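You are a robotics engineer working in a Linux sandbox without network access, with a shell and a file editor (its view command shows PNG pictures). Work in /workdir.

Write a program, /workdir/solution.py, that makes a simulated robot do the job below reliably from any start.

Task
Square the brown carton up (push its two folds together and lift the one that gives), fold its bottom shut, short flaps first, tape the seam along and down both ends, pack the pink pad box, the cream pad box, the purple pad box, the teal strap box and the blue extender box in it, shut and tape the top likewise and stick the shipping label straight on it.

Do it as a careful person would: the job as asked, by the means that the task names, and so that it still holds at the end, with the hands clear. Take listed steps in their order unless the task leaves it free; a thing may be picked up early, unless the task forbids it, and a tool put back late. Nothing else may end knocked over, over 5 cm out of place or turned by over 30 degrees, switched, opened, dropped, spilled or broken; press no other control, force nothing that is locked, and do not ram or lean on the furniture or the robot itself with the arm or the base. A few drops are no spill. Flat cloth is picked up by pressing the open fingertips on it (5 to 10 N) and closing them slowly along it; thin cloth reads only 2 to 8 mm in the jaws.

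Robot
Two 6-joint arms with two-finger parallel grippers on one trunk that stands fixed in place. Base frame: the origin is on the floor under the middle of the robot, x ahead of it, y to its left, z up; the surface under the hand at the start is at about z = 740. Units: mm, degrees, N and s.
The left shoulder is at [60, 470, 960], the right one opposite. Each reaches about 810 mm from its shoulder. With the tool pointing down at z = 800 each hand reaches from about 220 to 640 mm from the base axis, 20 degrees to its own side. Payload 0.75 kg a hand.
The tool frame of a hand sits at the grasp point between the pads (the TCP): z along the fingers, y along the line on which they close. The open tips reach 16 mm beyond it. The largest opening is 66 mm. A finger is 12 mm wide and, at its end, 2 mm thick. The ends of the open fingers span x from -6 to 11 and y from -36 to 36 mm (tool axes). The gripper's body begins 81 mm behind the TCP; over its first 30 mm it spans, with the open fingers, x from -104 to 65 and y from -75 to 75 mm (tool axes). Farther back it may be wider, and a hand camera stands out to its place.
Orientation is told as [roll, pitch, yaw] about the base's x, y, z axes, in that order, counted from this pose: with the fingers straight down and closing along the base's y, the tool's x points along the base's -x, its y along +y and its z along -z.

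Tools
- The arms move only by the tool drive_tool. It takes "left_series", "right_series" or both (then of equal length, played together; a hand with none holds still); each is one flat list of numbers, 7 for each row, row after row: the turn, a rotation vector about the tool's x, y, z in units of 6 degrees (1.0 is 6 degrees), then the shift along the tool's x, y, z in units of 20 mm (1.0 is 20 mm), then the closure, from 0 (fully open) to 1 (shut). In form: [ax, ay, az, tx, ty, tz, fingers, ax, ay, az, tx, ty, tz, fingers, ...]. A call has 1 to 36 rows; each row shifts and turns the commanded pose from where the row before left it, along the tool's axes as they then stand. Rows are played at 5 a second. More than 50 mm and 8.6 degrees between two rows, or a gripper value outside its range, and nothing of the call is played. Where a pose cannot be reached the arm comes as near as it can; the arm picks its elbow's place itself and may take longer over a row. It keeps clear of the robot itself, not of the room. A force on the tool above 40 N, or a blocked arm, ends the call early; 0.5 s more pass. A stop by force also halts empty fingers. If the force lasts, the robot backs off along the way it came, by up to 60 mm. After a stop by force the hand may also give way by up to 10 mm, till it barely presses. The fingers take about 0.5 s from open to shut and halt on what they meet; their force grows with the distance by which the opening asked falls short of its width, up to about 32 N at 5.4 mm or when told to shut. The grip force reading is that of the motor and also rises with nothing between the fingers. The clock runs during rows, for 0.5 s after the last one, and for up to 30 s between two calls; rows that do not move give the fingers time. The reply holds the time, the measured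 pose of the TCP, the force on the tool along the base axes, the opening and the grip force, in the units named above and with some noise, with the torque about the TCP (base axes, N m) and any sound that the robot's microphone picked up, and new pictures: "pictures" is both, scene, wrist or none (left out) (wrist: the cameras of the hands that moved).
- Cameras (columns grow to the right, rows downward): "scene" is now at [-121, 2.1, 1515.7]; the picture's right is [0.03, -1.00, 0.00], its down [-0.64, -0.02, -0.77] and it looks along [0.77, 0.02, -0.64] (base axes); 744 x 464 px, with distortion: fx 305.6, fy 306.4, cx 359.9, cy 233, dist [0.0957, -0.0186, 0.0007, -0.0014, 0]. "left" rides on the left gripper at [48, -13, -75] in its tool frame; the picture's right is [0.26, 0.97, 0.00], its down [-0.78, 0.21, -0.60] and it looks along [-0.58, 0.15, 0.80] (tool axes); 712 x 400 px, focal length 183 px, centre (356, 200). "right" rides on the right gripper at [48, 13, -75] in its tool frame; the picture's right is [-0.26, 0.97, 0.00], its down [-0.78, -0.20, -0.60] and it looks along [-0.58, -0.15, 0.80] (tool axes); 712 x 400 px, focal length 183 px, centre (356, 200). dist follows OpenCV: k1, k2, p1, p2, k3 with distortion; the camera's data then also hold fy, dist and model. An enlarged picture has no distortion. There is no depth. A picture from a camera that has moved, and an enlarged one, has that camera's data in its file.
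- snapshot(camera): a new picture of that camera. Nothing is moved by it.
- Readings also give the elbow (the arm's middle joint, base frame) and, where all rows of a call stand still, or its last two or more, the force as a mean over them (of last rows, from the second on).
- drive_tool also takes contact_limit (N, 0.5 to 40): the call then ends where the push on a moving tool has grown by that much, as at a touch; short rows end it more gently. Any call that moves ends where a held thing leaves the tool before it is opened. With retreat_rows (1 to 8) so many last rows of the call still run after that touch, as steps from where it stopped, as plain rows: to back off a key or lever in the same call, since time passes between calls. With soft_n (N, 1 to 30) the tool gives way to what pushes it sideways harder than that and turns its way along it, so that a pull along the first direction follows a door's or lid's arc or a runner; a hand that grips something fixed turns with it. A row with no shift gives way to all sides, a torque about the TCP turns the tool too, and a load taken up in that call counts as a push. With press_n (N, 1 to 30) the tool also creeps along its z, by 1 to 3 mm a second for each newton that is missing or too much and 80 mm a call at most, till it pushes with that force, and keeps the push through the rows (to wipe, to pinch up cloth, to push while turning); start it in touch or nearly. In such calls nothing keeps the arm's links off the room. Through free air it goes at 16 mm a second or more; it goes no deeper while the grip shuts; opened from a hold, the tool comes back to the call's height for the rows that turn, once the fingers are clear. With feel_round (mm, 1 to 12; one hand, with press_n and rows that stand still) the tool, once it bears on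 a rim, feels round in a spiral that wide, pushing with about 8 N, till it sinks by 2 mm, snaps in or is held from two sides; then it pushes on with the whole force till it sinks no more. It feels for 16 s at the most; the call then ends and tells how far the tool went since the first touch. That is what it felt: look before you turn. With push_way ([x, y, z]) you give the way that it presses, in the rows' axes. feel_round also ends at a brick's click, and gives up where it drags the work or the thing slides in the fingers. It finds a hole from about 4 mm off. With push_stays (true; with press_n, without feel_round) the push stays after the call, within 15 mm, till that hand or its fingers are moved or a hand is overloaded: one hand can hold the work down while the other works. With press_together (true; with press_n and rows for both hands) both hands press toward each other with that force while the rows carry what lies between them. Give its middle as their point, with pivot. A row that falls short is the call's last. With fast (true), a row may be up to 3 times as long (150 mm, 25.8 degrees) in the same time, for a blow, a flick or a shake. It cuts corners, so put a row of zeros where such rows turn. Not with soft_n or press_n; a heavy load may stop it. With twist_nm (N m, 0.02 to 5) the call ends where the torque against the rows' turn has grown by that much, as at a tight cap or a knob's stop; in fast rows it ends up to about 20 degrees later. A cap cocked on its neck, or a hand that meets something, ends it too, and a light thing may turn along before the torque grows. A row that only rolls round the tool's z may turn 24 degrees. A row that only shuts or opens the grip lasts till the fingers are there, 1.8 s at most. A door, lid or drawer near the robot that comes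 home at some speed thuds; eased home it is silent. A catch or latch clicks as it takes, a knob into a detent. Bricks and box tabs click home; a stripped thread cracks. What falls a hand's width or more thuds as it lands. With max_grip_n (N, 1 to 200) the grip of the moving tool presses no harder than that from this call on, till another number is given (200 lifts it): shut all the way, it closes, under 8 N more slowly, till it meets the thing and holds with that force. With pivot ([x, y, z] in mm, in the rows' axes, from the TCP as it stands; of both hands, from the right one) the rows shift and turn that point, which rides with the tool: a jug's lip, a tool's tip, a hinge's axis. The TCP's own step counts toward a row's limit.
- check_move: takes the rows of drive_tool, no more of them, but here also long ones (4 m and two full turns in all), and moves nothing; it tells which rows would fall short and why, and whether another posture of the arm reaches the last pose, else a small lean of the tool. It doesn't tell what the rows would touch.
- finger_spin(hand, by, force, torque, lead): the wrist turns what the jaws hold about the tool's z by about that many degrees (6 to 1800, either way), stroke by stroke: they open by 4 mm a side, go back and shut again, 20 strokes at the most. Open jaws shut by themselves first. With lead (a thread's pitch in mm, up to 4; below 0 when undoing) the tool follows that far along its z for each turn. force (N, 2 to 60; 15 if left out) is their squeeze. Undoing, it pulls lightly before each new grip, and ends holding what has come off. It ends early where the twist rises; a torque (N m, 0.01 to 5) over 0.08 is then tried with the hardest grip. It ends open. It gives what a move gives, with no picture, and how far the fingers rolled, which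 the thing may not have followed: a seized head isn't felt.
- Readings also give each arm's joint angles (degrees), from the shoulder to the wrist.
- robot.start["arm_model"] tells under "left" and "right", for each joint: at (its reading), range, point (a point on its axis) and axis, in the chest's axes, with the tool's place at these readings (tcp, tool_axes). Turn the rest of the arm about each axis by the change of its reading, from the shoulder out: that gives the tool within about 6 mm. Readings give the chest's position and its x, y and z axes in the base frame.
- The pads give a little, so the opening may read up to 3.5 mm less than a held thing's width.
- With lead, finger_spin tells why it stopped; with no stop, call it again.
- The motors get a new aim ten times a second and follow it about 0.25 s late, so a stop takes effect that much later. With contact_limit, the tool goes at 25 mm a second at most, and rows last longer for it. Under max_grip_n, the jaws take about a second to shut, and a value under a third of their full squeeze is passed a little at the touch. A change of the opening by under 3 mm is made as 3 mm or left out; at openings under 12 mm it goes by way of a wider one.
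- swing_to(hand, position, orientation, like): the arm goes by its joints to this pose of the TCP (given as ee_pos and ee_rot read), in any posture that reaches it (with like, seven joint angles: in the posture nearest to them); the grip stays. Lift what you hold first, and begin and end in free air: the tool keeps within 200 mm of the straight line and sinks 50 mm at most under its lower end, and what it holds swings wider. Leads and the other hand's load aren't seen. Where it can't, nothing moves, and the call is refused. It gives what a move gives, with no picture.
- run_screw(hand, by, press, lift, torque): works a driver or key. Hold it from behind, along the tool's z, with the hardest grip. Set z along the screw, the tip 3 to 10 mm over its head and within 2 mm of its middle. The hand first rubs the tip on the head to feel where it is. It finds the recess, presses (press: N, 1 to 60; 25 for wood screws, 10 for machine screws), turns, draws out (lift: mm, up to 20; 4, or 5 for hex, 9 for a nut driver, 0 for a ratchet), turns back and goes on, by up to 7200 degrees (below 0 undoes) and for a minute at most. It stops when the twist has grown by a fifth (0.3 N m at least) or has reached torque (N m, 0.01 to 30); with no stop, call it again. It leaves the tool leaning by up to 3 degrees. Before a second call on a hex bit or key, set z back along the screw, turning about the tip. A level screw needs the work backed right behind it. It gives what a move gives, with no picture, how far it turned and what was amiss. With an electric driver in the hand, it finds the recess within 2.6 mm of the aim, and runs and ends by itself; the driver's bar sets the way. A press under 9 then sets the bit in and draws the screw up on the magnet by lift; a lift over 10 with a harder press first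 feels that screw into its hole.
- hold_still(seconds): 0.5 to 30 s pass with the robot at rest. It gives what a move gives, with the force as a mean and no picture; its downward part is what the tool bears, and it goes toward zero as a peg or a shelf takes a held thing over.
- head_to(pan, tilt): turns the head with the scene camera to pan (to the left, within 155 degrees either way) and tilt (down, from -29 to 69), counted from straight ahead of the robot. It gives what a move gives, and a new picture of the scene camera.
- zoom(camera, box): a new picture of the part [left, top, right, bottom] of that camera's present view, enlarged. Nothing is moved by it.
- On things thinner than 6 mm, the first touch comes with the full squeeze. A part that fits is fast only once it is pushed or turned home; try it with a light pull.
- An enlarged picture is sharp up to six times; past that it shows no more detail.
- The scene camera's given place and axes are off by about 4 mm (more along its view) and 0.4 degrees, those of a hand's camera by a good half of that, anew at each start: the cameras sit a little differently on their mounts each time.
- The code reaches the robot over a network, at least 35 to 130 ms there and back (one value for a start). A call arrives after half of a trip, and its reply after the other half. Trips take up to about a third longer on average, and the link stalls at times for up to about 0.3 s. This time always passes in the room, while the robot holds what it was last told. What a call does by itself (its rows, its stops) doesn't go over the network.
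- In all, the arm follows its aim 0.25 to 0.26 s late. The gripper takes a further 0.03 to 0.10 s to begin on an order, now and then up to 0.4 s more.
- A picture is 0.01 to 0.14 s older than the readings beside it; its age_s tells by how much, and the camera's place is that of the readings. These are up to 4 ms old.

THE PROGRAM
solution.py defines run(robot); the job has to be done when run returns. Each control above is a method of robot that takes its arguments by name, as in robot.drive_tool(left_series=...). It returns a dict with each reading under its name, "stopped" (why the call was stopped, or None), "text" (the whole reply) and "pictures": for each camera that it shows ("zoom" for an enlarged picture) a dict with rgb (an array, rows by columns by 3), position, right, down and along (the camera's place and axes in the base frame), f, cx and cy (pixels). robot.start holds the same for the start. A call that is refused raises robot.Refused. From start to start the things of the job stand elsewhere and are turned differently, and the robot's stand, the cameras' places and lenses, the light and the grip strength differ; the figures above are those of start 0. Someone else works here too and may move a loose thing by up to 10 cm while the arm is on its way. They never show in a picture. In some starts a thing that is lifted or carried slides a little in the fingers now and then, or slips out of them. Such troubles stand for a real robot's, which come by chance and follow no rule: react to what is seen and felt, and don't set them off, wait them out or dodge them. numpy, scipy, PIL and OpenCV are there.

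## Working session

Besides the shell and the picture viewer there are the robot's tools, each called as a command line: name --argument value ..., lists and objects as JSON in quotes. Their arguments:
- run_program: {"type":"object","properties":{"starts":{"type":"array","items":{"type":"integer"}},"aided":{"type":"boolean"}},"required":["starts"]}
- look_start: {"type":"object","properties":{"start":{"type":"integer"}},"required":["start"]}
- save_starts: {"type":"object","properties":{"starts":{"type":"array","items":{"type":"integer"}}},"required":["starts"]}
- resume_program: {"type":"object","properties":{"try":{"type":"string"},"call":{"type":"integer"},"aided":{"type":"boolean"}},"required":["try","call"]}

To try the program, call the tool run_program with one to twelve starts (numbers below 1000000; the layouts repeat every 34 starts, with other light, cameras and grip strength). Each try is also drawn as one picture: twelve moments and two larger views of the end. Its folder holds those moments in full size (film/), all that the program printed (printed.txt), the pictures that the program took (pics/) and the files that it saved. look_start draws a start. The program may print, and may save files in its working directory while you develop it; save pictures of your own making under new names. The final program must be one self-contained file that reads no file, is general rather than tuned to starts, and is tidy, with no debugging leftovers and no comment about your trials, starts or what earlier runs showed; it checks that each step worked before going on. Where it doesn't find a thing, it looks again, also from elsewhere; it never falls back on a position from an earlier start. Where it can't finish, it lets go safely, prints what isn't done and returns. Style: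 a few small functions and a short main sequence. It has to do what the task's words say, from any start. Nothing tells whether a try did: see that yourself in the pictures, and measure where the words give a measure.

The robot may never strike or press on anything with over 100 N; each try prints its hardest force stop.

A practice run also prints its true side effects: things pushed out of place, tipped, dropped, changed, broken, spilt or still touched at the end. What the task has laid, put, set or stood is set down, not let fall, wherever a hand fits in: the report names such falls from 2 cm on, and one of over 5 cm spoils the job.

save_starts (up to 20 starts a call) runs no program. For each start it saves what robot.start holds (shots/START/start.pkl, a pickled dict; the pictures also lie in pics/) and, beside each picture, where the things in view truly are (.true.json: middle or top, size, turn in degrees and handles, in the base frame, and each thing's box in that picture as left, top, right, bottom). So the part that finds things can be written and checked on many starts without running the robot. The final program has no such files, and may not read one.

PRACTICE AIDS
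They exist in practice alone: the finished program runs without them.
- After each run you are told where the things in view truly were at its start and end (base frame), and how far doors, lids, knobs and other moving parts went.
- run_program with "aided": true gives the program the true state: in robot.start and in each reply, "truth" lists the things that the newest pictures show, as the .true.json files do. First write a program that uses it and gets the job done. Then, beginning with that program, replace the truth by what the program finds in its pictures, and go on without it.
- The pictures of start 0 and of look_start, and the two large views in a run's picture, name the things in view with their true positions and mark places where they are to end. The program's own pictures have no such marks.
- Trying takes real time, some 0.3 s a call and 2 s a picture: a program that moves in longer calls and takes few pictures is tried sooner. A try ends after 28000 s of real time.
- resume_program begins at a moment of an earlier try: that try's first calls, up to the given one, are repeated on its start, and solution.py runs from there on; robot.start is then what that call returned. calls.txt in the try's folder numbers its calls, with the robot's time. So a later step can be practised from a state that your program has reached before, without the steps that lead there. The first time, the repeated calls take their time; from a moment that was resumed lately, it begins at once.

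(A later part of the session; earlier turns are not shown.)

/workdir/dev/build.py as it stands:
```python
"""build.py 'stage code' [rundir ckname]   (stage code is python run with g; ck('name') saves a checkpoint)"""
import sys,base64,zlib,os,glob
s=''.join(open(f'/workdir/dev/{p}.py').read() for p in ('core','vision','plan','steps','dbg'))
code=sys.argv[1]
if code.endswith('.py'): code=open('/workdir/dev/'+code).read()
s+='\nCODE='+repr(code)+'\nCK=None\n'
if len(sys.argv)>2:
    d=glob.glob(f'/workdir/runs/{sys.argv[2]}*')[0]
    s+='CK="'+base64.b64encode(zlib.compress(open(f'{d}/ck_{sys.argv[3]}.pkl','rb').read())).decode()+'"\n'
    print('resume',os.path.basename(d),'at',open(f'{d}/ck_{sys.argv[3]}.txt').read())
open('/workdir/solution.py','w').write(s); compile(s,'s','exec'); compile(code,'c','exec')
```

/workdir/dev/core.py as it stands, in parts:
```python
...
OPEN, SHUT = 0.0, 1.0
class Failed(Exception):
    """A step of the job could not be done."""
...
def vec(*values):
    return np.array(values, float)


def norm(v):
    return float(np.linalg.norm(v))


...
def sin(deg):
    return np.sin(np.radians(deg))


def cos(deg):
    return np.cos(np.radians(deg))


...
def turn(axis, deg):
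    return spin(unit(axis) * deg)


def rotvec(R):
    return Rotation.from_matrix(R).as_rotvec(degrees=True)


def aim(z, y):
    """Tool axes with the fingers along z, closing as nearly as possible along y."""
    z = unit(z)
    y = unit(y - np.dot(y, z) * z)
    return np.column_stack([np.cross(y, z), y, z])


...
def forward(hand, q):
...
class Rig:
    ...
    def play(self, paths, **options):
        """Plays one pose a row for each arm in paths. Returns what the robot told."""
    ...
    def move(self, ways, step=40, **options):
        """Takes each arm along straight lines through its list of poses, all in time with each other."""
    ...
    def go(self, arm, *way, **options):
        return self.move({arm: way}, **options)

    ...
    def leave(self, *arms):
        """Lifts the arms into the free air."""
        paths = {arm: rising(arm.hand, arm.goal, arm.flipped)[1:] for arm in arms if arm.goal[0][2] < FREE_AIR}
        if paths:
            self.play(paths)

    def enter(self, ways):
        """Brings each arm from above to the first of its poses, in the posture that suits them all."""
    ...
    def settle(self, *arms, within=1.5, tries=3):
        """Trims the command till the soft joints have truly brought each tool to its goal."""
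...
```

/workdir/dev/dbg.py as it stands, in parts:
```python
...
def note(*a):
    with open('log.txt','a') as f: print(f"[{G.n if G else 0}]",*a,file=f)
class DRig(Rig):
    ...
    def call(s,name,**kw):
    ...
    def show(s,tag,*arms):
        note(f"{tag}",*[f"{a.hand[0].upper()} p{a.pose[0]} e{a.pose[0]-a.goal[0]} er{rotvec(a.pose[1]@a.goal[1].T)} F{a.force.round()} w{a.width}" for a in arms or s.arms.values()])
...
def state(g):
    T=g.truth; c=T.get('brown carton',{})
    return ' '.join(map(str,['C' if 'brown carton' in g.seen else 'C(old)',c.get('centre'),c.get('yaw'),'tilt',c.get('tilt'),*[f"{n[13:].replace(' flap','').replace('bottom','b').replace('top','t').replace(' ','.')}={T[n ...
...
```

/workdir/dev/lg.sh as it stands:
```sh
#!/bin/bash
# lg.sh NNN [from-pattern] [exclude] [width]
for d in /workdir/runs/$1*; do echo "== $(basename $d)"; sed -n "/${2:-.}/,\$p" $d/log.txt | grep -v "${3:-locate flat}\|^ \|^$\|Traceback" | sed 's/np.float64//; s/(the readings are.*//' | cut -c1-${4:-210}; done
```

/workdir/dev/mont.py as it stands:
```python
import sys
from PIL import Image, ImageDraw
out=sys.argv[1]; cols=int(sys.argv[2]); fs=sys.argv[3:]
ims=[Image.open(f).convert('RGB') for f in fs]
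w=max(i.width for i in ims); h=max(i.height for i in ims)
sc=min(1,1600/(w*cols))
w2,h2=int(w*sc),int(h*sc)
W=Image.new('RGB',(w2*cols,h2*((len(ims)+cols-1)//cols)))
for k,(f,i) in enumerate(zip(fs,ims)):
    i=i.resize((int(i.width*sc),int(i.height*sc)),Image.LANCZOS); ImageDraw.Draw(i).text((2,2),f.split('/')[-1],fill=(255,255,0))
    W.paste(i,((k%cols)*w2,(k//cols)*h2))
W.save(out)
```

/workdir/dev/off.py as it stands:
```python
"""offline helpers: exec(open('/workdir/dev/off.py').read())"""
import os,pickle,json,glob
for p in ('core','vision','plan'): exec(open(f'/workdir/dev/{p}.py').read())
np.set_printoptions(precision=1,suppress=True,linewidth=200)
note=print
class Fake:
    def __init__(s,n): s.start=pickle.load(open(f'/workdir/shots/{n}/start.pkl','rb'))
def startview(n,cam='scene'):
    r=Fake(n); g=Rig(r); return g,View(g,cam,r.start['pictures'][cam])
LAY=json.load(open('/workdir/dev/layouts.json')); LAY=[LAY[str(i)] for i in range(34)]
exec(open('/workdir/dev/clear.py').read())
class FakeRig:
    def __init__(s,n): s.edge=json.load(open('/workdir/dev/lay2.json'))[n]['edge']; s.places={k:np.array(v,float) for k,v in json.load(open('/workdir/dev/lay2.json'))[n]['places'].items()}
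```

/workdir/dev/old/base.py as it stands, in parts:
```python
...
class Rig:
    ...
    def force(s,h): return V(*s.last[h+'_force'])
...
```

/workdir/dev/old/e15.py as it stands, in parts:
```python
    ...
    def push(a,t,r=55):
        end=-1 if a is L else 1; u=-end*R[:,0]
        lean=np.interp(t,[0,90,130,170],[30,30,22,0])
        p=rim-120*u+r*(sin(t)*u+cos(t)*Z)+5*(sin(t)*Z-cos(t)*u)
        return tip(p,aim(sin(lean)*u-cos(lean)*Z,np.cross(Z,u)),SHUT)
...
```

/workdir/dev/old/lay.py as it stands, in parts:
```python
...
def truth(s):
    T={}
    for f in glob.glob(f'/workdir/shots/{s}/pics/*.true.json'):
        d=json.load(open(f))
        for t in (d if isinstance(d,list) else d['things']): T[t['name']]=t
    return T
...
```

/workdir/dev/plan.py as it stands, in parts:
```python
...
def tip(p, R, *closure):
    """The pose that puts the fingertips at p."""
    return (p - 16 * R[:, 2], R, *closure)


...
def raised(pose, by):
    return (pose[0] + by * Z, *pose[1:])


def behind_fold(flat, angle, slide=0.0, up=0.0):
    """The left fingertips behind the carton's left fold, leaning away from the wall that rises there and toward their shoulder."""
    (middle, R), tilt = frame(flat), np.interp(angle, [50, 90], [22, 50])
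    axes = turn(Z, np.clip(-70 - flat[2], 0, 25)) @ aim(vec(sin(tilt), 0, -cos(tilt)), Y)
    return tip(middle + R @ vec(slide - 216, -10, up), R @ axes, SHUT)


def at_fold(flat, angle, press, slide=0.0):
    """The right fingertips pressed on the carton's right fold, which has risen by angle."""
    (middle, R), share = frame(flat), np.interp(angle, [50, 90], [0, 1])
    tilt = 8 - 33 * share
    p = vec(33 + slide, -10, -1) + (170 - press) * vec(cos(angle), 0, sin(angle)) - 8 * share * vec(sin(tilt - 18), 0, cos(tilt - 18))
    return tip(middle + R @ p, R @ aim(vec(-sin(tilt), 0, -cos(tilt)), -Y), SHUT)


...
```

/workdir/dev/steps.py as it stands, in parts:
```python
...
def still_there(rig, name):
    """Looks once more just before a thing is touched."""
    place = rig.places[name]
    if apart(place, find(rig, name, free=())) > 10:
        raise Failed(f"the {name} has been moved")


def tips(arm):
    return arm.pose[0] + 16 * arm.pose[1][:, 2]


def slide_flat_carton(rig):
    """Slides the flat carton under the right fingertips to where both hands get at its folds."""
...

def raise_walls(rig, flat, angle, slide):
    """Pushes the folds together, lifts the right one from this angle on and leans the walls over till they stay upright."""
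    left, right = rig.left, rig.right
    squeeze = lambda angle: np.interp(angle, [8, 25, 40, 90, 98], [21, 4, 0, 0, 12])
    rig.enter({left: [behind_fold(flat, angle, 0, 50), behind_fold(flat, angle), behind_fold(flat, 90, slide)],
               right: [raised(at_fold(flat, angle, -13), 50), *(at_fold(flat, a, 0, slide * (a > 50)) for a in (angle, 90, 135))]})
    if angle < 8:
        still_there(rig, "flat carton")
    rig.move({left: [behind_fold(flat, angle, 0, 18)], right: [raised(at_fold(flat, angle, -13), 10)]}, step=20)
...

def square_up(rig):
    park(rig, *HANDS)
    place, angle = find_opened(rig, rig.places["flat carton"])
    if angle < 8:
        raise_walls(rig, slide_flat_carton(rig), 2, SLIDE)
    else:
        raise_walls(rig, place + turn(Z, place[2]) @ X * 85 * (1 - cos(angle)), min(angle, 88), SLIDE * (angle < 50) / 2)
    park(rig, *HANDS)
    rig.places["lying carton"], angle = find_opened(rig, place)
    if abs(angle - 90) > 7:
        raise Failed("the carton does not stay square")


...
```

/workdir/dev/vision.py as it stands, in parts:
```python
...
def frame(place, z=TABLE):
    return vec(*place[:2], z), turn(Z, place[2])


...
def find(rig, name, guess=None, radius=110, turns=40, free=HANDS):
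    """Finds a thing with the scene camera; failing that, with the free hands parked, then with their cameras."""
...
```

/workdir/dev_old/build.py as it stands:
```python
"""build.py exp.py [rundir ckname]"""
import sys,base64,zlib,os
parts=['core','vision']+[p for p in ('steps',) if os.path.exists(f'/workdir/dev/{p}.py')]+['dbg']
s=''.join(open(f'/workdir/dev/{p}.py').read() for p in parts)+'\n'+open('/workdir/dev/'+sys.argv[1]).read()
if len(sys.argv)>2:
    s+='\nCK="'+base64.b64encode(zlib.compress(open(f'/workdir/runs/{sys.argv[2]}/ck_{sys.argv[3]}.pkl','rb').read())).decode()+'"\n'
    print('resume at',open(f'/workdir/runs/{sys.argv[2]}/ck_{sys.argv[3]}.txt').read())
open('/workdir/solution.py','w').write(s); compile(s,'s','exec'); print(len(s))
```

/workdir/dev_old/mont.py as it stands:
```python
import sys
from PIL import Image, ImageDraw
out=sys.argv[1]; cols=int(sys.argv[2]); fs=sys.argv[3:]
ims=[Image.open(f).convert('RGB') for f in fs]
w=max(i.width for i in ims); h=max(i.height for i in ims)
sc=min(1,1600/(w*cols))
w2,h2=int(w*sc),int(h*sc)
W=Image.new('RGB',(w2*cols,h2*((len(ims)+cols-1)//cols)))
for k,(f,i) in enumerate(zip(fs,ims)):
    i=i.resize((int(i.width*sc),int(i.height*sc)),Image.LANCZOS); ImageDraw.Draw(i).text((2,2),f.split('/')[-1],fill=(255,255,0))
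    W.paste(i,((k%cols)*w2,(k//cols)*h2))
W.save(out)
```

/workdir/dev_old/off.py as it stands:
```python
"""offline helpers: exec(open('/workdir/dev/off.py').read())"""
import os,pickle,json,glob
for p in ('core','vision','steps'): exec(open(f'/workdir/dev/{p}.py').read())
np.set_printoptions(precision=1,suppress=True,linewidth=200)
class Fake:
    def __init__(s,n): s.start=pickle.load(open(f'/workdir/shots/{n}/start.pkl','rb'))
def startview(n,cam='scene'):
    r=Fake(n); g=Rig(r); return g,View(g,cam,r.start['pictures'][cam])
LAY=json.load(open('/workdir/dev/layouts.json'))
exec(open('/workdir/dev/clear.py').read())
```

```bash
cd /workdir; sed -i "s|d=glob.glob(f'/workdir/runs/{sys.argv\[2\]}\*')\[0\]|d=sorted(glob.glob(f'/workdir/runs/{sys.argv[2]}*'))[0]|" dev/build.py; cat > /tmp/a.py <<'EOF'
exec(open('/workdir/dev/off.py').read())
rows=[l.split() for l in open('/workdir/runs/050_start3/kp.txt')]
D=[];T=[]
for r in rows:
    h=r[0]; v=np.array(r[2:],float); qc,q,F,M=v[:6],v[6:12],v[12:15],v[15:18]
    p,R=forward(h,q)
    J=np.column_stack([np.r_[(forward(h,q+d*.01)[0]-p)/1000,np.radians(rotvec(forward(h,q+d*.01)[1]@R.T))]/np.radians(.01) for d in np.eye(6)])
    height = lambda q: (lambda p, R: p[2] - 100 * R[2, 2])(*forward(h, q))
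    lever = np.array([height(q) - height(q + d) for d in np.eye(6)]) / np.radians(1000)
    D.append(np.r_[qc-q,lever]); T.append(-J.T@np.r_[F,M])
D=np.array(D);T=np.array(T); np.set_printoptions(precision=2)
for j in range(6):
    A=np.c_[T[:,j],D[:,6+j],np.ones(len(T))]; c=np.linalg.lstsq(A,D[:,j],rcond=None)[0]
    print(j,'deg/Nm,sag,const',c,'kp',57.3/c[0],'res',np.std(A@c-D[:,j]).round(2),'std',D[:,j].std().round(2),'tau',T[:,j].min().round(2),T[:,j].max().round(2))
EOF
python3 /tmp/a.py
```

```text
0 deg/Nm,sag,const [ 0.12 -0.    0.03] kp 467.4667320395889 res 0.26 std 0.28 tau -2.49 2.53
1 deg/Nm,sag,const [ 0.07  1.42 -0.97] kp 777.6458909527437 res 1.49 std 1.51 tau -5.0 10.53
2 deg/Nm,sag,const [ 0.15 -6.63  0.81] kp 393.8687798285022 res 1.76 std 1.95 tau -8.37 9.48
3 deg/Nm,sag,const [ 0.25 -3.26  0.01] kp 230.01196884587364 res 0.23 std 0.25 tau -0.94 0.89
4 deg/Nm,sag,const [-0.01  4.31  0.04] kp -8718.319444201657 res 0.87 std 0.88 tau -7.34 6.66
5 deg/Nm,sag,const [ 1.48 -0.   -0.03] kp 38.702828759860715 res 0.43 std 0.44 tau -0.15 0.11
```

```bash
cd /workdir; cat >> /tmp/a.py <<'EOF'
for i in list(range(0,22))+list(range(42,52)): print(rows[i][0][0],rows[i][1][0],D[i,:6],T[i],np.array(rows[i][14:17],float))
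EOF
python3 /tmp/a.py | tail -32; cat runs/050_start3/log.txt | cut -c1-200
```

```text
r s [ 0.3   0.18 -0.91  0.04 -0.34  0.4 ] [-0.04 -0.96 -4.66  0.17 -2.52 -0.  ] [-8.8 -6.1 -8.4]
r d [ 0.73  0.52  0.51  0.17 -1.06  0.54] [-0.36  1.57  1.72 -0.32  0.13 -0.06] [0.6 2.5 6.3]
r d [ 0.32  0.29  0.39 -0.25 -0.75  0.45] [0.1  1.88 1.71 0.18 0.15 0.11] [2.5 0.7 7.2]
r d [ 0.33  0.09  0.37 -0.72 -0.52  0.94] [0.26 2.41 3.04 0.13 0.78 0.05] [5.3 2.1 6.6]
r d [ 0.3   0.02  0.18 -0.46 -0.34  0.78] [ 0.32  2.09  2.31 -0.01  0.49 -0.06] [4.  1.5 6.4]
r d [-0.24  0.07 -0.6  -0.1  -0.17 -0.21] [-0.2  -0.8  -4.19 -0.24 -1.76 -0.15] [-9.3 -4.6  4.3]
r d [ 0.49 -0.51  0.26  0.04 -0.26  0.4 ] [ 0.24  1.65  3.36  0.03  1.11 -0.01] [6.5 3.5 1.9]
r d [ 0.06 -1.5   0.21  0.12 -0.01  0.11] [-0.57 -0.07  4.2  -0.08  1.85  0.07] [ 8.   8.2 -8.6]
r d [-0.11 -0.9  -0.9   0.13  0.37 -0.08] [-0.25 -2.28 -2.46  0.09 -0.51  0.1 ] [-4.  -1.9 -7.2]
r d [ 0.3  -1.34 -0.64 -0.08 -0.19  0.19] [-0.2  -2.77 -2.85  0.04 -0.34  0.05] [ -3.2  -1.5 -10.5]
r d [ 1.17  0.23 -1.51 -0.05  1.    1.3 ] [-0.2  -0.73 -3.85 -0.06 -1.49 -0.  ] [-7.6 -4.2 -9.3]
r s [ 0.08  0.13 -0.93 -0.09  0.47 -0.42] [ 0.49 -0.43 -3.9  -0.13 -1.07  0.01] [-8.6 -8.8 -9.9]
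r d [-0.11 -0.45  0.95  0.03 -0.43  0.2 ] [-0.11  1.51  1.79 -0.03 -0.02 -0.03] [2.5 2.8 5. ]
r d [-0.04 -0.38  0.06 -0.22 -0.32  0.29] [ 0.26  0.36 -1.49 -0.01 -1.41 -0.03] [-2.3 -2.6  5.5]
r d [-0.15 -0.03 -0.52 -0.18 -0.34 -0.03] [ 0.57 -0.73 -3.99  0.   -2.47 -0.02] [-5.9 -6.8  5.9]
r d [-0.07 -0.13 -0.36 -0.26 -0.62  0.23] [ 0.55 -0.72 -4.52 -0.07 -2.84  0.01] [-6.9 -7.4  7.3]
r d [-0.47 -0.08 -0.52 -0.25  0.18 -0.29] [-0.09 -1.06 -4.63 -0.6  -2.07 -0.07] [-10.   -6.3   4.2]
r d [ 0.09 -0.36 -0.04 -0.03  0.07  0.18] [ 0.21  0.46 -0.74  0.22 -0.37  0.09] [-1.4 -2.7  2.7]
r d [-0.1  -1.99  0.53 -0.09 -0.54 -0.05] [-0.35  0.31  4.87 -0.05  2.62 -0.05] [ 8.8  8.9 -8.3]
r d [ 0.08 -1.58 -0.15 -0.21 -0.1  -0.13] [-0.03 -1.11  0.69 -0.24  0.91 -0.1 ] [ 1.5  1.9 -6.4]
r d [ 0.04 -1.94 -0.34  0.12 -0.01 -0.3 ] [ 0.16 -1.96 -0.43  0.08  0.78  0.01] [ 1.1 -0.1 -8.3]
r d [ 0.14 -0.99 -1.34 -0.1  -0.04  0.24] [ 0.07 -2.06 -2.7  -0.15 -0.84 -0.02] [ 1.1  0.4 -6.1]
r d [ 0.03 -2.81 -0.82  0.18  0.38 -0.38] [ 0.35 -3.8  -2.21  0.22  0.49  0.09] [-1.3 -3.3 -8.5]
r d [-0.11 -1.48 -1.45  0.11  0.02 -0.19] [ 0.14 -2.8  -2.8   0.02 -0.43  0.03] [-0.2 -1.  -8.1]
r s [-0.29 -0.1   0.04  0.4  -0.55 -0.05] [-0.14  2.19  1.53  0.06 -0.11  0.08] [-1.2 -0.6  5.4]
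r d [ 0.19 -0.35 -0.61 -0.15 -0.15  0.38] [-0.61 -2.57 -6.46 -0.1  -4.05  0.02] [-16.7 -11.    0.7]
r d [ 0.06 -0.31  0.35  0.11 -0.34  0.27] [ 0.23  3.28  2.57 -0.04  0.49 -0.01] [3.7 2.2 5.5]
r d [ 0.06  0.88  0.4   0.08 -0.97 -0.01] [ 0.13  8.12  2.64  0.01 -1.31  0.02] [-3.5 -3.  18.3]
r d [ 0.07  1.47  0.24  0.06 -1.34 -0.08] [ 0.6   8.13 -0.87  0.19 -4.06  0.04] [-13.6 -11.7  23.5]
r d [-0.22  1.45 -0.56 -0.04 -0.36 -0.2 ] [-0.76  5.77 -3.   -0.24 -4.34 -0.05] [-19.7 -12.7  19.2]
r d [ 0.81  0.17  0.68  0.37 -0.66  0.51] [ 2.53 10.53  7.98  0.64  1.89  0.03] [12.   2.8 16.9]
r d [ 0.35 -0.73  0.94  0.41 -0.13 -0.32] [ 0.69  7.43  9.48  0.1   4.24 -0.02] [18.7 12.4  6.6]
[104]   ! drive_tool ['right hand out of reach, approached as far as the arm can: row 2 (row 2: joint 2 at its end (1 is at the shoulder); short by 7.0 mm and 0.0 degrees)']
[104] a move was cut short: out of reach
[124]   ! drive_tool ['stopped in row 1 (left hand): the force on the tool passed its limit at 40 N (the readings are from after the stop); the commanded pose is now the measured one']
[124] a move was cut short: stopped in row 1 (left hand): the force on the tool passed its limit at 40 N (the readings are from after the stop); the commanded pose is now the measured one
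[151]   ! drive_tool ['left hand out of reach, approached as far as the arm can: row 5 (row 5: joint 2 at its end (1 is at the shoulder); short by 5.0 mm and 0.0 degrees)']
[151] a move was cut short: out of reach
[156]   ! drive_tool ['left hand out of reach, approached as far as the arm can: row 4 (row 4: joint 2 at its end (1 is at the shoulder); short by 6.0 mm and 0.0 degrees)']
[156] a move was cut short: out of reach
```

```bash
cd /workdir; cat > dev/x2.py <<'EOF'
flat=slide_flat_carton(g); L,Rt=g.left,g.right
c0=np.array(g.truth['brown carton']['centre'][:2]); y0=g.truth['brown carton']['yaw']
def LP(flat,x,up,tilt,sk):
    m,R=frame(flat); return tip(m+R@vec(x,-10,up),R@turn(Z,np.clip(-70-flat[2],0,25))@aim(vec(sin(tilt),0,-cos(tilt)),Y)@turn(Z,sk),SHUT)
def RP(flat,a,press,tilt,up):
    m,R=frame(flat); return tip(m+R@(vec(33,-10,up-6)+(170-press)*vec(cos(a),0,sin(a))),R@aim(vec(-sin(tilt),0,-cos(tilt)),-Y),SHUT)
g.enter({L:[LP(flat,-216,50,22,0),LP(flat,-216,0,22,0)],Rt:[RP(flat,2,-13,8,55),RP(flat,2,-13,8,5)]})
for lt,lup,rt,rup,sq in [(22,-4,8,5,20),(22,-4,8,5,14),(22,-4,8,5,26),(22,-4,20,5,20),(22,-4,20,7,20),(22,-4,14,5,20),(15,-4,8,5,20),(30,-4,8,5,20),(22,6,8,5,20),(22,-4,0,5,20),(22,-4,8,5,20)]:
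    f=find(g,'flat carton',free=())
    g.move({L:[LP(f,-219,18,lt,0)],Rt:[RP(f,2,-16,rt,18)]},step=20); g.settle(L,Rt)
    g.move({L:[LP(f,-219,7,lt,0),LP(f,-210,7,lt,0),LP(f,-210,lup,lt,0)],Rt:[RP(f,2,-16,rt,rup)]},step=5)
    m,R=frame(f); loc=lambda a: R.T@(tips(a)-m)
    try:
        for p in range(0,30,4):
            g.go(Rt,RP(f,2,p,rt,rup),step=4)
            if Rt.force@R[:,0]>sq: break
        a0=state(g); t0=(loc(L),loc(Rt),R.T@L.force,R.T@Rt.force)
        g.play({Rt:[RP(f,a,p,rt,rup) for a in range(3,11)]})
        note('T',(lt,lup,rt,rup,sq),'p',p,*t0,'|',a0[-14:],'->',state(g)[-36:],loc(Rt))
        g.play({Rt:[RP(f,a,p,rt,rup) for a in range(9,1,-1)]})
    except Failed as e: note('T',(lt,lup,rt,rup,sq),p,e)
    g.move({L:[LP(f,-212,8,lt,0),LP(f,-222,10,lt,0),LP(f,-222,40,lt,0)],Rt:[RP(f,2,-16,rt,rup),RP(f,2,-20,rt,rup),RP(f,2,-20,rt,40)]},step=8)
EOF
python3 dev/build.py x2.py 049_start3 cal
```

```text
resume 049_start3 at 46 36.4
```

resume_program --try "049_start3" --call 46 --aided true

```text
start 3: the program ran to its end; ended at 90 s after 35 calls; force stops 1, the hardest at 40 N; side effects: none; picture: runs/051_start3/film.png
truly, at the start (base frame, mm): brown carton middle [474.0, -86.0, 742.0], turned -83.0 degrees; pink pad box middle [565.0, 223.0, 767.0], turned 2.0 degrees; brown carton inside top [430.0, -92.0, 828.0], turned -83.0 degrees; cream pad box middle [420.0, 223.0, 767.0], turned -3.0 degrees; purple pad box middle [610.0, 137.0, 767.0], turned 0.0 degrees; teal strap box middle [487.0, 137.0, 764.0], turned 3.0 degrees; blue extender box middle [375.0, 137.0, 764.0], turned -4.0 degrees; shipping label middle [682.0, -334.0, 815.0], turned -95.0 degrees; brown carton front bottom flap middle [381.0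, -98.0, 742.0], turned to 0.0 degrees (shut 90.0, open 0.0); brown carton left bottom flap middle [380.0, -63.0, 749.0], turned to 0.0 degrees (shut 90.0, open 0.0); goods board middle [495.0, 180.0, 744.0], turned -90.0 degrees; brown carton back bottom flap middle [403.0, -267.0, 752.0], turned to 0.0 degrees (shut 90.0, open 0.0); brown carton left wall middle [470.0, -51.0, 749.0], turned to 2.0 degrees (shut 90.0, open 0.0); brown carton back wall middle [496.0, -255.0, 752.0], turned to 178.0 degrees (shut 90.0, open 0.0); brown carton left top flap middle [559.0, -40.0, 749.0], turned to 0.0 degrees (shut 90.0, open 0.0); brown carton front top flap middle [567.0, -74.0, 742.0], turned to 0.0 degrees (shut 90.0, open 0.0)
truly, at the end (base frame, mm): brown carton middle [440.0, -68.0, 742.0], turned -84.0 degrees; pink pad box middle [565.0, 223.0, 767.0], turned 2.0 degrees; brown carton inside top [396.0, -72.0, 828.0], turned -84.0 degrees; cream pad box middle [420.0, 223.0, 767.0], turned -3.0 degrees; purple pad box middle [610.0, 137.0, 767.0], turned 0.0 degrees; teal strap box middle [487.0, 137.0, 764.0], turned 3.0 degrees; blue extender box middle [375.0, 137.0, 764.0], turned -4.0 degrees; shipping label middle [682.0, -334.0, 815.0], turned -95.0 degrees; brown carton left wall middle [436.0, -33.0, 749.0], turned to 2.0 degrees (shut 90.0, open 0.0); brown carton right wall middle [461.0, -272.0, 745.0], turned to 2.0 degrees (shut 90.0, open 0.0); brown carton right bottom flap middle [371.0, -281.0, 745.0], turned to -0.0 degrees (shut 90.0, open 0.0); brown carton left bottom flap middle [347.0, -42.0, 749.0], turned to 0.0 degrees (shut 90.0, open 0.0); brown carton back wall middle [457.0, -237.0, 752.0], turned to 178.0 degrees (shut 90.0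, open 0.0); brown carton left top flap middle [526.0, -24.0, 749.0], turned to 0.0 degrees (shut 90.0, open 0.0); brown carton right top flap middle [550.0, -263.0, 745.0], turned to 0.0 degrees (shut 90.0, open 0.0); goods board middle [495.0, 180.0, 744.0], turned -90.0 degrees
truly, parts that move: brown carton front bottom flap turns from 90 (shut) to 0 (open) degrees: 0 at the start, 0 to 0.1 on the way, 0.1 at the end; brown carton left bottom flap turns from 90 (shut) to 0 (open) degrees: 0 at the start, 0 to 0 on the way, 0 at the end; brown carton back bottom flap turns from 90 (shut) to 0 (open) degrees: 0 at the start, 0 to 0 on the way, 0 at the end; brown carton left wall turns from 90 (shut) to 0 (open) degrees: 2 at the start, 2 to 7 on the way, 2 at the end; brown carton back wall turns from 90 (shut) to 0 (open) degrees: 178 at the start, 173 to 178 on the way, 178 at the end; brown carton left top flap turns from 90 (shut) to 0 (open) degrees: 0 at the start, 0 to 0 on the way, 0 at the end; brown carton front top flap turns from 90 (shut) to 0 (open) degrees: 0 at the start, 0 to 0 on the way, 0 at the end; brown carton right bottom flap turns from 90 (shut) to 0 (open) degrees: -0 at the start, -0 to -0 on the way, -0 at the end
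EXC Failed('a move was cut short: stopped in row 8 (left hand): the force on the tool passed its limit at 40 N (the readings are from after the stop); the commanded pose is now the measured one')
```

```bash
cd /workdir; dev/lg.sh 051 . "locate flat" 260
```

```text
== 051_start3
[47]   best ((8.31250113888005), array([ 446.7, -157.8,  -83.2]))
[72] T (22, -4, 8, 5, 20) p 20 [-208.3   -4.7    5.6] [207.8  -3.3   3.7] [-20.  -12.8  19.5] [ 21.2 -16.2   6.5] | 78 left.wall=2 -> 5.0 tilt 0 back.wall=173 left.wall=7 [206.5  -5.3  19.2]
[80]   ! drive_tool ['stopped in row 8 (left hand): the force on the tool passed its limit at 40 N 
<run_path>.Failed: a move was cut short: stopped in row 8 (left hand): the force on the tool passed its limit at 40 N 
[80] at exc L p[425.1  59.  760.6] e[0. 0. 0.] er[0. 0. 0.] F[-0.  2. -1.] w0.2 R p[ 461.6 -371.1  766.3] e[0. 0. 0.] er[0. 0. 0.] F[-3. -0.  0.] w0.0
[80] C [440.0, -68.0, 742.0] -84.0 tilt 0 back.wall=178 left.wall=2
```

```bash
cd /workdir; python3 - <<'EOF'
s=open('dev/x2.py').read()
s=s[:s.rindex('    g.move({L:[LP(f,-212,8')]+"""    g.go(Rt,RP(f,2,-16,rt,rup+3),RP(f,2,-20,rt,40),step=8); g.go(L,LP(f,-210,20,lt,0),LP(f,-218,40,lt,0),step=10)
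"""
s=s.replace("LP(f,-219,7,lt,0),LP(f,-210,7,lt,0),LP(f,-210,lup,lt,0)","LP(f,-217,9,lt,0),LP(f,-207,7,lt,0),LP(f,-207,lup,lt,0)")
open('dev/x2.py','w').write(s)
EOF
python3 dev/build.py x2.py 049_start3 cal
```

```text
resume 049_start3 at 46 36.4
```

resume_program --try "049_start3" --call 46 --aided true

```text
start 3: the program ran to its end; ended at 287 s after 178 calls; force stops 0; side effects: none; picture: runs/052_start3/film.png
truly, at the start (base frame, mm): brown carton middle [474.0, -86.0, 742.0], turned -83.0 degrees; pink pad box middle [565.0, 223.0, 767.0], turned 2.0 degrees; brown carton inside top [430.0, -92.0, 828.0], turned -83.0 degrees; cream pad box middle [420.0, 223.0, 767.0], turned -3.0 degrees; purple pad box middle [610.0, 137.0, 767.0], turned 0.0 degrees; teal strap box middle [487.0, 137.0, 764.0], turned 3.0 degrees; blue extender box middle [375.0, 137.0, 764.0], turned -4.0 degrees; shipping label middle [682.0, -334.0, 815.0], turned -95.0 degrees; brown carton front bottom flap middle [381.0, -98.0, 742.0], turned to 0.0 degrees (shut 90.0, open 0.0); brown carton left bottom flap middle [380.0, -63.0, 749.0], turned to 0.0 degrees (shut 90.0, open 0.0); goods board middle [495.0, 180.0, 744.0], turned -90.0 degrees; brown carton back bottom flap middle [403.0, -267.0, 752.0], turned to 0.0 degrees (shut 90.0, open 0.0); brown carton left wall middle [470.0, -51.0, 749.0], turned to 2.0 degrees (shut 90.0, open 0.0); brown carton back wall middle [496.0, -255.0, 752.0], turned to 178.0 degrees (shut 90.0, open 0.0); brown carton left top flap middle [559.0, -40.0, 749.0], turned to 0.0 degrees (shut 90.0, open 0.0); brown carton front top flap middle [567.0, -74.0, 742.0], turned to 0.0 degrees (shut 90.0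, open 0.0)
truly, at the end (base frame, mm): brown carton middle [475.0, -98.0, 742.0], turned -91.0 degrees; pink pad box middle [565.0, 223.0, 767.0], turned 2.0 degrees; brown carton inside top [430.0, -97.0, 828.0], turned -91.0 degrees; cream pad box middle [420.0, 223.0, 767.0], turned -3.0 degrees; purple pad box middle [610.0, 137.0, 767.0], turned 0.0 degrees; teal strap box middle [487.0, 137.0, 764.0], turned 3.0 degrees; blue extender box middle [375.0, 137.0, 764.0], turned -4.0 degrees; shipping label middle [682.0, -334.0, 815.0], turned -95.0 degrees; brown carton right wall middle [472.0, -303.0, 745.0], turned to 2.0 degrees (shut 90.0, open 0.0); brown carton left wall middle [475.0, -63.0, 749.0], turned to 2.0 degrees (shut 90.0, open 0.0); red tape gun middle [514.0, -506.0, 769.0], turned 9.0 degrees; brown carton right bottom flap middle [382.0, -302.0, 745.0], turned to -0.0 degrees (shut 90.0, open 0.0); brown carton back wall middle [472.0, -268.0, 752.0], turned to 178.0 degrees (shut 90.0, open 0.0); brown carton left bottom flap middle [385.0, -61.0, 749.0], turned to 0.0 degrees (shut 90.0, open 0.0); goods board middle [495.0, 180.0, 744.0], turned -90.0 degrees; brown carton right top flap middle [562.0, -304.0, 745.0], turned to 0.1 degrees (shut 90.0, open 0.0)
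truly, parts that move: brown carton front bottom flap turns from 90 (shut) to 0 (open) degrees: 0 at the start, 0 to 0.1 on the way, 0.1 at the end; brown carton left bottom flap turns from 90 (shut) to 0 (open) degrees: 0 at the start, 0 to 0 on the way, 0 at the end; brown carton back bottom flap turns from 90 (shut) to 0 (open) degrees: 0 at the start, 0 to 0.2 on the way, 0.2 at the end; brown carton left wall turns from 90 (shut) to 0 (open) degrees: 2 at the start, 2 to 8.4 on the way, 2 at the end; brown carton back wall turns from 90 (shut) to 0 (open) degrees: 178 at the start, 171.6 to 178 on the way, 178 at the end; brown carton left top flap turns from 90 (shut) to 0 (open) degrees: 0 at the start, -0.1 to 0 on the way, -0.1 at the end; brown carton front top flap turns from 90 (shut) to 0 (open) degrees: 0 at the start, 0 to 0 on the way, 0 at the end; brown carton right bottom flap turns from 90 (shut) to 0 (open) degrees: -0 at the start, -0.1 to -0 on the way, -0 at the end
```

```bash
cd /workdir; dev/lg.sh 052 . "locate flat" 260
```

```text
== 052_start3
[47]   best ((8.31250113888005), array([ 446.7, -157.8,  -83.2]))
[73] T (22, -4, 8, 5, 20) p 16 [-205.9   -5.8    5.8] [211.2  -6.3   2.8] [-18.8 -10.9  18.7] [ 22.6 -15.2   5.6] | 78 left.wall=2 -> 5.0 tilt 0 back.wall=172 left.wall=8 [209.4  -8.8  18.8]
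[86] T (22, -4, 8, 5, 14) p 8 [-203.4   -4.5    8.8] [209.5  -5.6   8.4] [-15.   -8.3  10. ] [ 14.7 -11.7   7.2] | 78 left.wall=2 -> 6.0 tilt 0 back.wall=178 left.wall=2 [192.   -9.6  26.5]
[102] T (22, -4, 8, 5, 26) p 24 [-206.1   -4.8    5.6] [210.1  -3.6   5.4] [-19.3 -10.7  17.9] [ 27.1 -15.4   7.1] | 78 left.wall=2 -> 5.0 tilt 0 back.wall=172 left.wall=8 [207.8  -4.7  21.6]
[117] T (22, -4, 20, 5, 20) p 16 [-204.2   -6.2    5.7] [210.4  -4.6   4.6] [-18.1 -11.1  18.9] [ 20.  -10.6   3.7] | 78 left.wall=2 -> 7.0 tilt 2 back.wall=178 left.wall=2 [209.   -3.9  22.2]
[131] T (22, -4, 20, 7, 20) p 20 [-207.9   -5.2    5.4] [206.9  -5.5   5.2] [-14.2  -8.1  16.9] [ 21.4 -12.9   4.8] | 78 left.wall=2 -> 7.0 tilt 3 back.wall=178 left.wall=2 [205.5  -5.2  23. ]
[146] T (22, -4, 14, 5, 20) p 16 [-204.7   -5.6    5.6] [210.6  -5.9   4.6] [-16.2 -10.2  16.9] [ 21.  -10.5   5.5] | 78 left.wall=2 -> 8.0 tilt 0 back.wall=172 left.wall=8 [208.4  -6.5  23.6]
[161] T (15, -4, 8, 5, 20) p 16 [-206.6   -1.5    4.7] [209.7  -4.    8. ] [-15.2  -9.7  15.2] [ 21.7 -13.8  11.3] | 78 left.wall=2 -> 0.0 tilt 0 back.wall=178 left.wall=2 [186.7 -10.6  23.7]
[176] T (30, -4, 8, 5, 20) p 20 [-207.    -1.     8.9] [206.3  -3.9   5.1] [-14.8  -7.3  12.5] [ 21.9 -15.1  10.1] | 78 left.wall=2 -> 0.0 tilt 2 back.wall=178 left.wall=2 [204.6  -7.3  19.2]
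[194] T (22, 6, 8, 5, 20) p 28 [-217.7   -1.4    5.1] [198.4  -3.4   5.9] [-16.6  -6.6   5.3] [ 24.  -12.4   9.9] | 78 left.wall=2 -> 1.0 tilt 0 back.wall=174 left.wall=6 [196.1  -7.5  18.7]
[206] T (22, -4, 0, 5, 20) p 8 [-205.2   -3.1    5.7] [213.5 -10.8   2.6] [-17.7 -15.6  18.1] [ 20.1 -14.5   7.1] | 78 left.wall=2 -> 0.0 tilt 0 back.wall=172 left.wall=8 [210.5 -13.1  20.6]
[221] T (22, -4, 8, 5, 20) p 16 [-207.4   -1.4    8.6] [206.4  -4.2   8.7] [-14.1  -8.4  13.1] [ 21.5 -13.7   9. ] | 78 left.wall=2 -> 2.0 tilt 0 back.wall=178 left.wall=2 [183.6 -11.1  25.5]
```

```bash
cd /workdir
python3 - <<'EOF'
s=open('dev/steps.py').read()
old=s[s.index('def raise_walls('):s.index('def square_up(')]
s=s.replace(old,'''def squeeze_folds(rig, flat):
    """Stands the fingertips on the table at both folds and pushes these together. Returns where the carton then lies, and the push."""
    still_there(rig, "flat carton")
    along = frame(flat)[1][:, 0]
    rig.move({rig.left: [behind_fold(flat, 2, 0, -4)], rig.right: [raised(at_fold(flat, 2, -16), -2)]}, step=5)
    for press in range(0, 41, 4):
        rig.go(rig.right, raised(at_fold(flat, 2, press), -2), step=4)
        if rig.right.force @ along > 20 and (tips(rig.right) - tips(rig.left)) @ along < 422:
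            break
    shift = (tips(rig.right) - frame(flat)[0]) @ along - 202
    rig.show(f"squeezed {press} {shift:.1f} " + state(rig))
    return flat + shift * along, press + shift


def raise_walls(rig, flat, angle, slide):
    """Lifts the right fold from this angle on, and leans the walls over till their creases keep them upright."""
    left, right, along = rig.left, rig.right, frame(flat)[1][:, 0]
    rig.enter({left: [behind_fold(flat, angle, 0, 50), behind_fold(flat, angle), behind_fold(flat, 90, slide)],
               right: [raised(at_fold(flat, angle, -16), 50), *(at_fold(flat, a, 0, slide * (a > 50)) for a in (angle, 90, 135))]})
    rig.move({left: [behind_fold(flat, angle, 0, 22)], right: [raised(at_fold(flat, angle, -16), 16)]}, step=20)
    rig.settle(left, right)
    if angle < 8:
        pushed, press = squeeze_folds(rig, flat)
        flat, slide = pushed, slide + (flat - pushed) @ along
    else:
        press = 15
        rig.move({left: [behind_fold(flat, angle, 0, 2)], right: [at_fold(flat, angle, -16)]}, step=5)
    pressed = lambda a, slide=0: at_fold(flat, a, np.interp(a, [8, 25, 40, 90, 98], [press, 4, 0, 0, 12]), slide)
    rig.go(right, *(pressed(a) for a in [*range(3, 10), *np.arange(10, 50, 2.5)] if a > angle), pressed(max(angle, 50)), step=9)
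    note(f"  lifted {state(rig)} {norm(tips(left) - tips(right))}")
    if angle < 8 and norm(tips(left) - tips(right)) > 400:
        rig.play({right: [pressed(a) for a in range(48, 0, -4)]})
        raise Failed("the carton has not opened")
    angles, shares = np.linspace(max(angle, 50), 90, 20), np.linspace(0, 1, 20)
    rig.play({left: [behind_fold(flat, a, slide * s, min(12, 120 * s)) for a, s in zip(angles, shares)],
              right: [pressed(a, slide * s) for a, s in zip([*angles, 92, 94, 96, 98], [*shares, 1, 1, 1, 1])]})
    note(f"  upright {state(rig)}")
    rig.shift(left, 120 * Z - 60 * along)
    rig.leave(left)
    rig.play({right: [pressed(a, slide) for a in range(98, 138, 3)]})
    note(f"  over {state(rig)}")
    rig.call("hold_still", seconds=8)
    rig.play({right: [at_fold(flat, a, np.interp(a, [80, 92, 98], [-9, 0, 12]), slide) for a in range(137, 79, -3)]})
    rig.shift(right, 50 * Z + 50 * along)


''')
open('dev/steps.py','w').write(s)
EOF
d=runs/049_start3; ls $d/pics | tail -8; python3 dev/mont.py view/a.png 2 $(ls $d/pics/*zoom*.png | tail -4) $(ls runs/049_start21/pics/*zoom*.png | tail -2)
```

```text
105_zoom.json
105_zoom.png
109_left.json
109_left.png
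119_zoom.json
119_zoom.png
120_scene.json
120_scene.png
```

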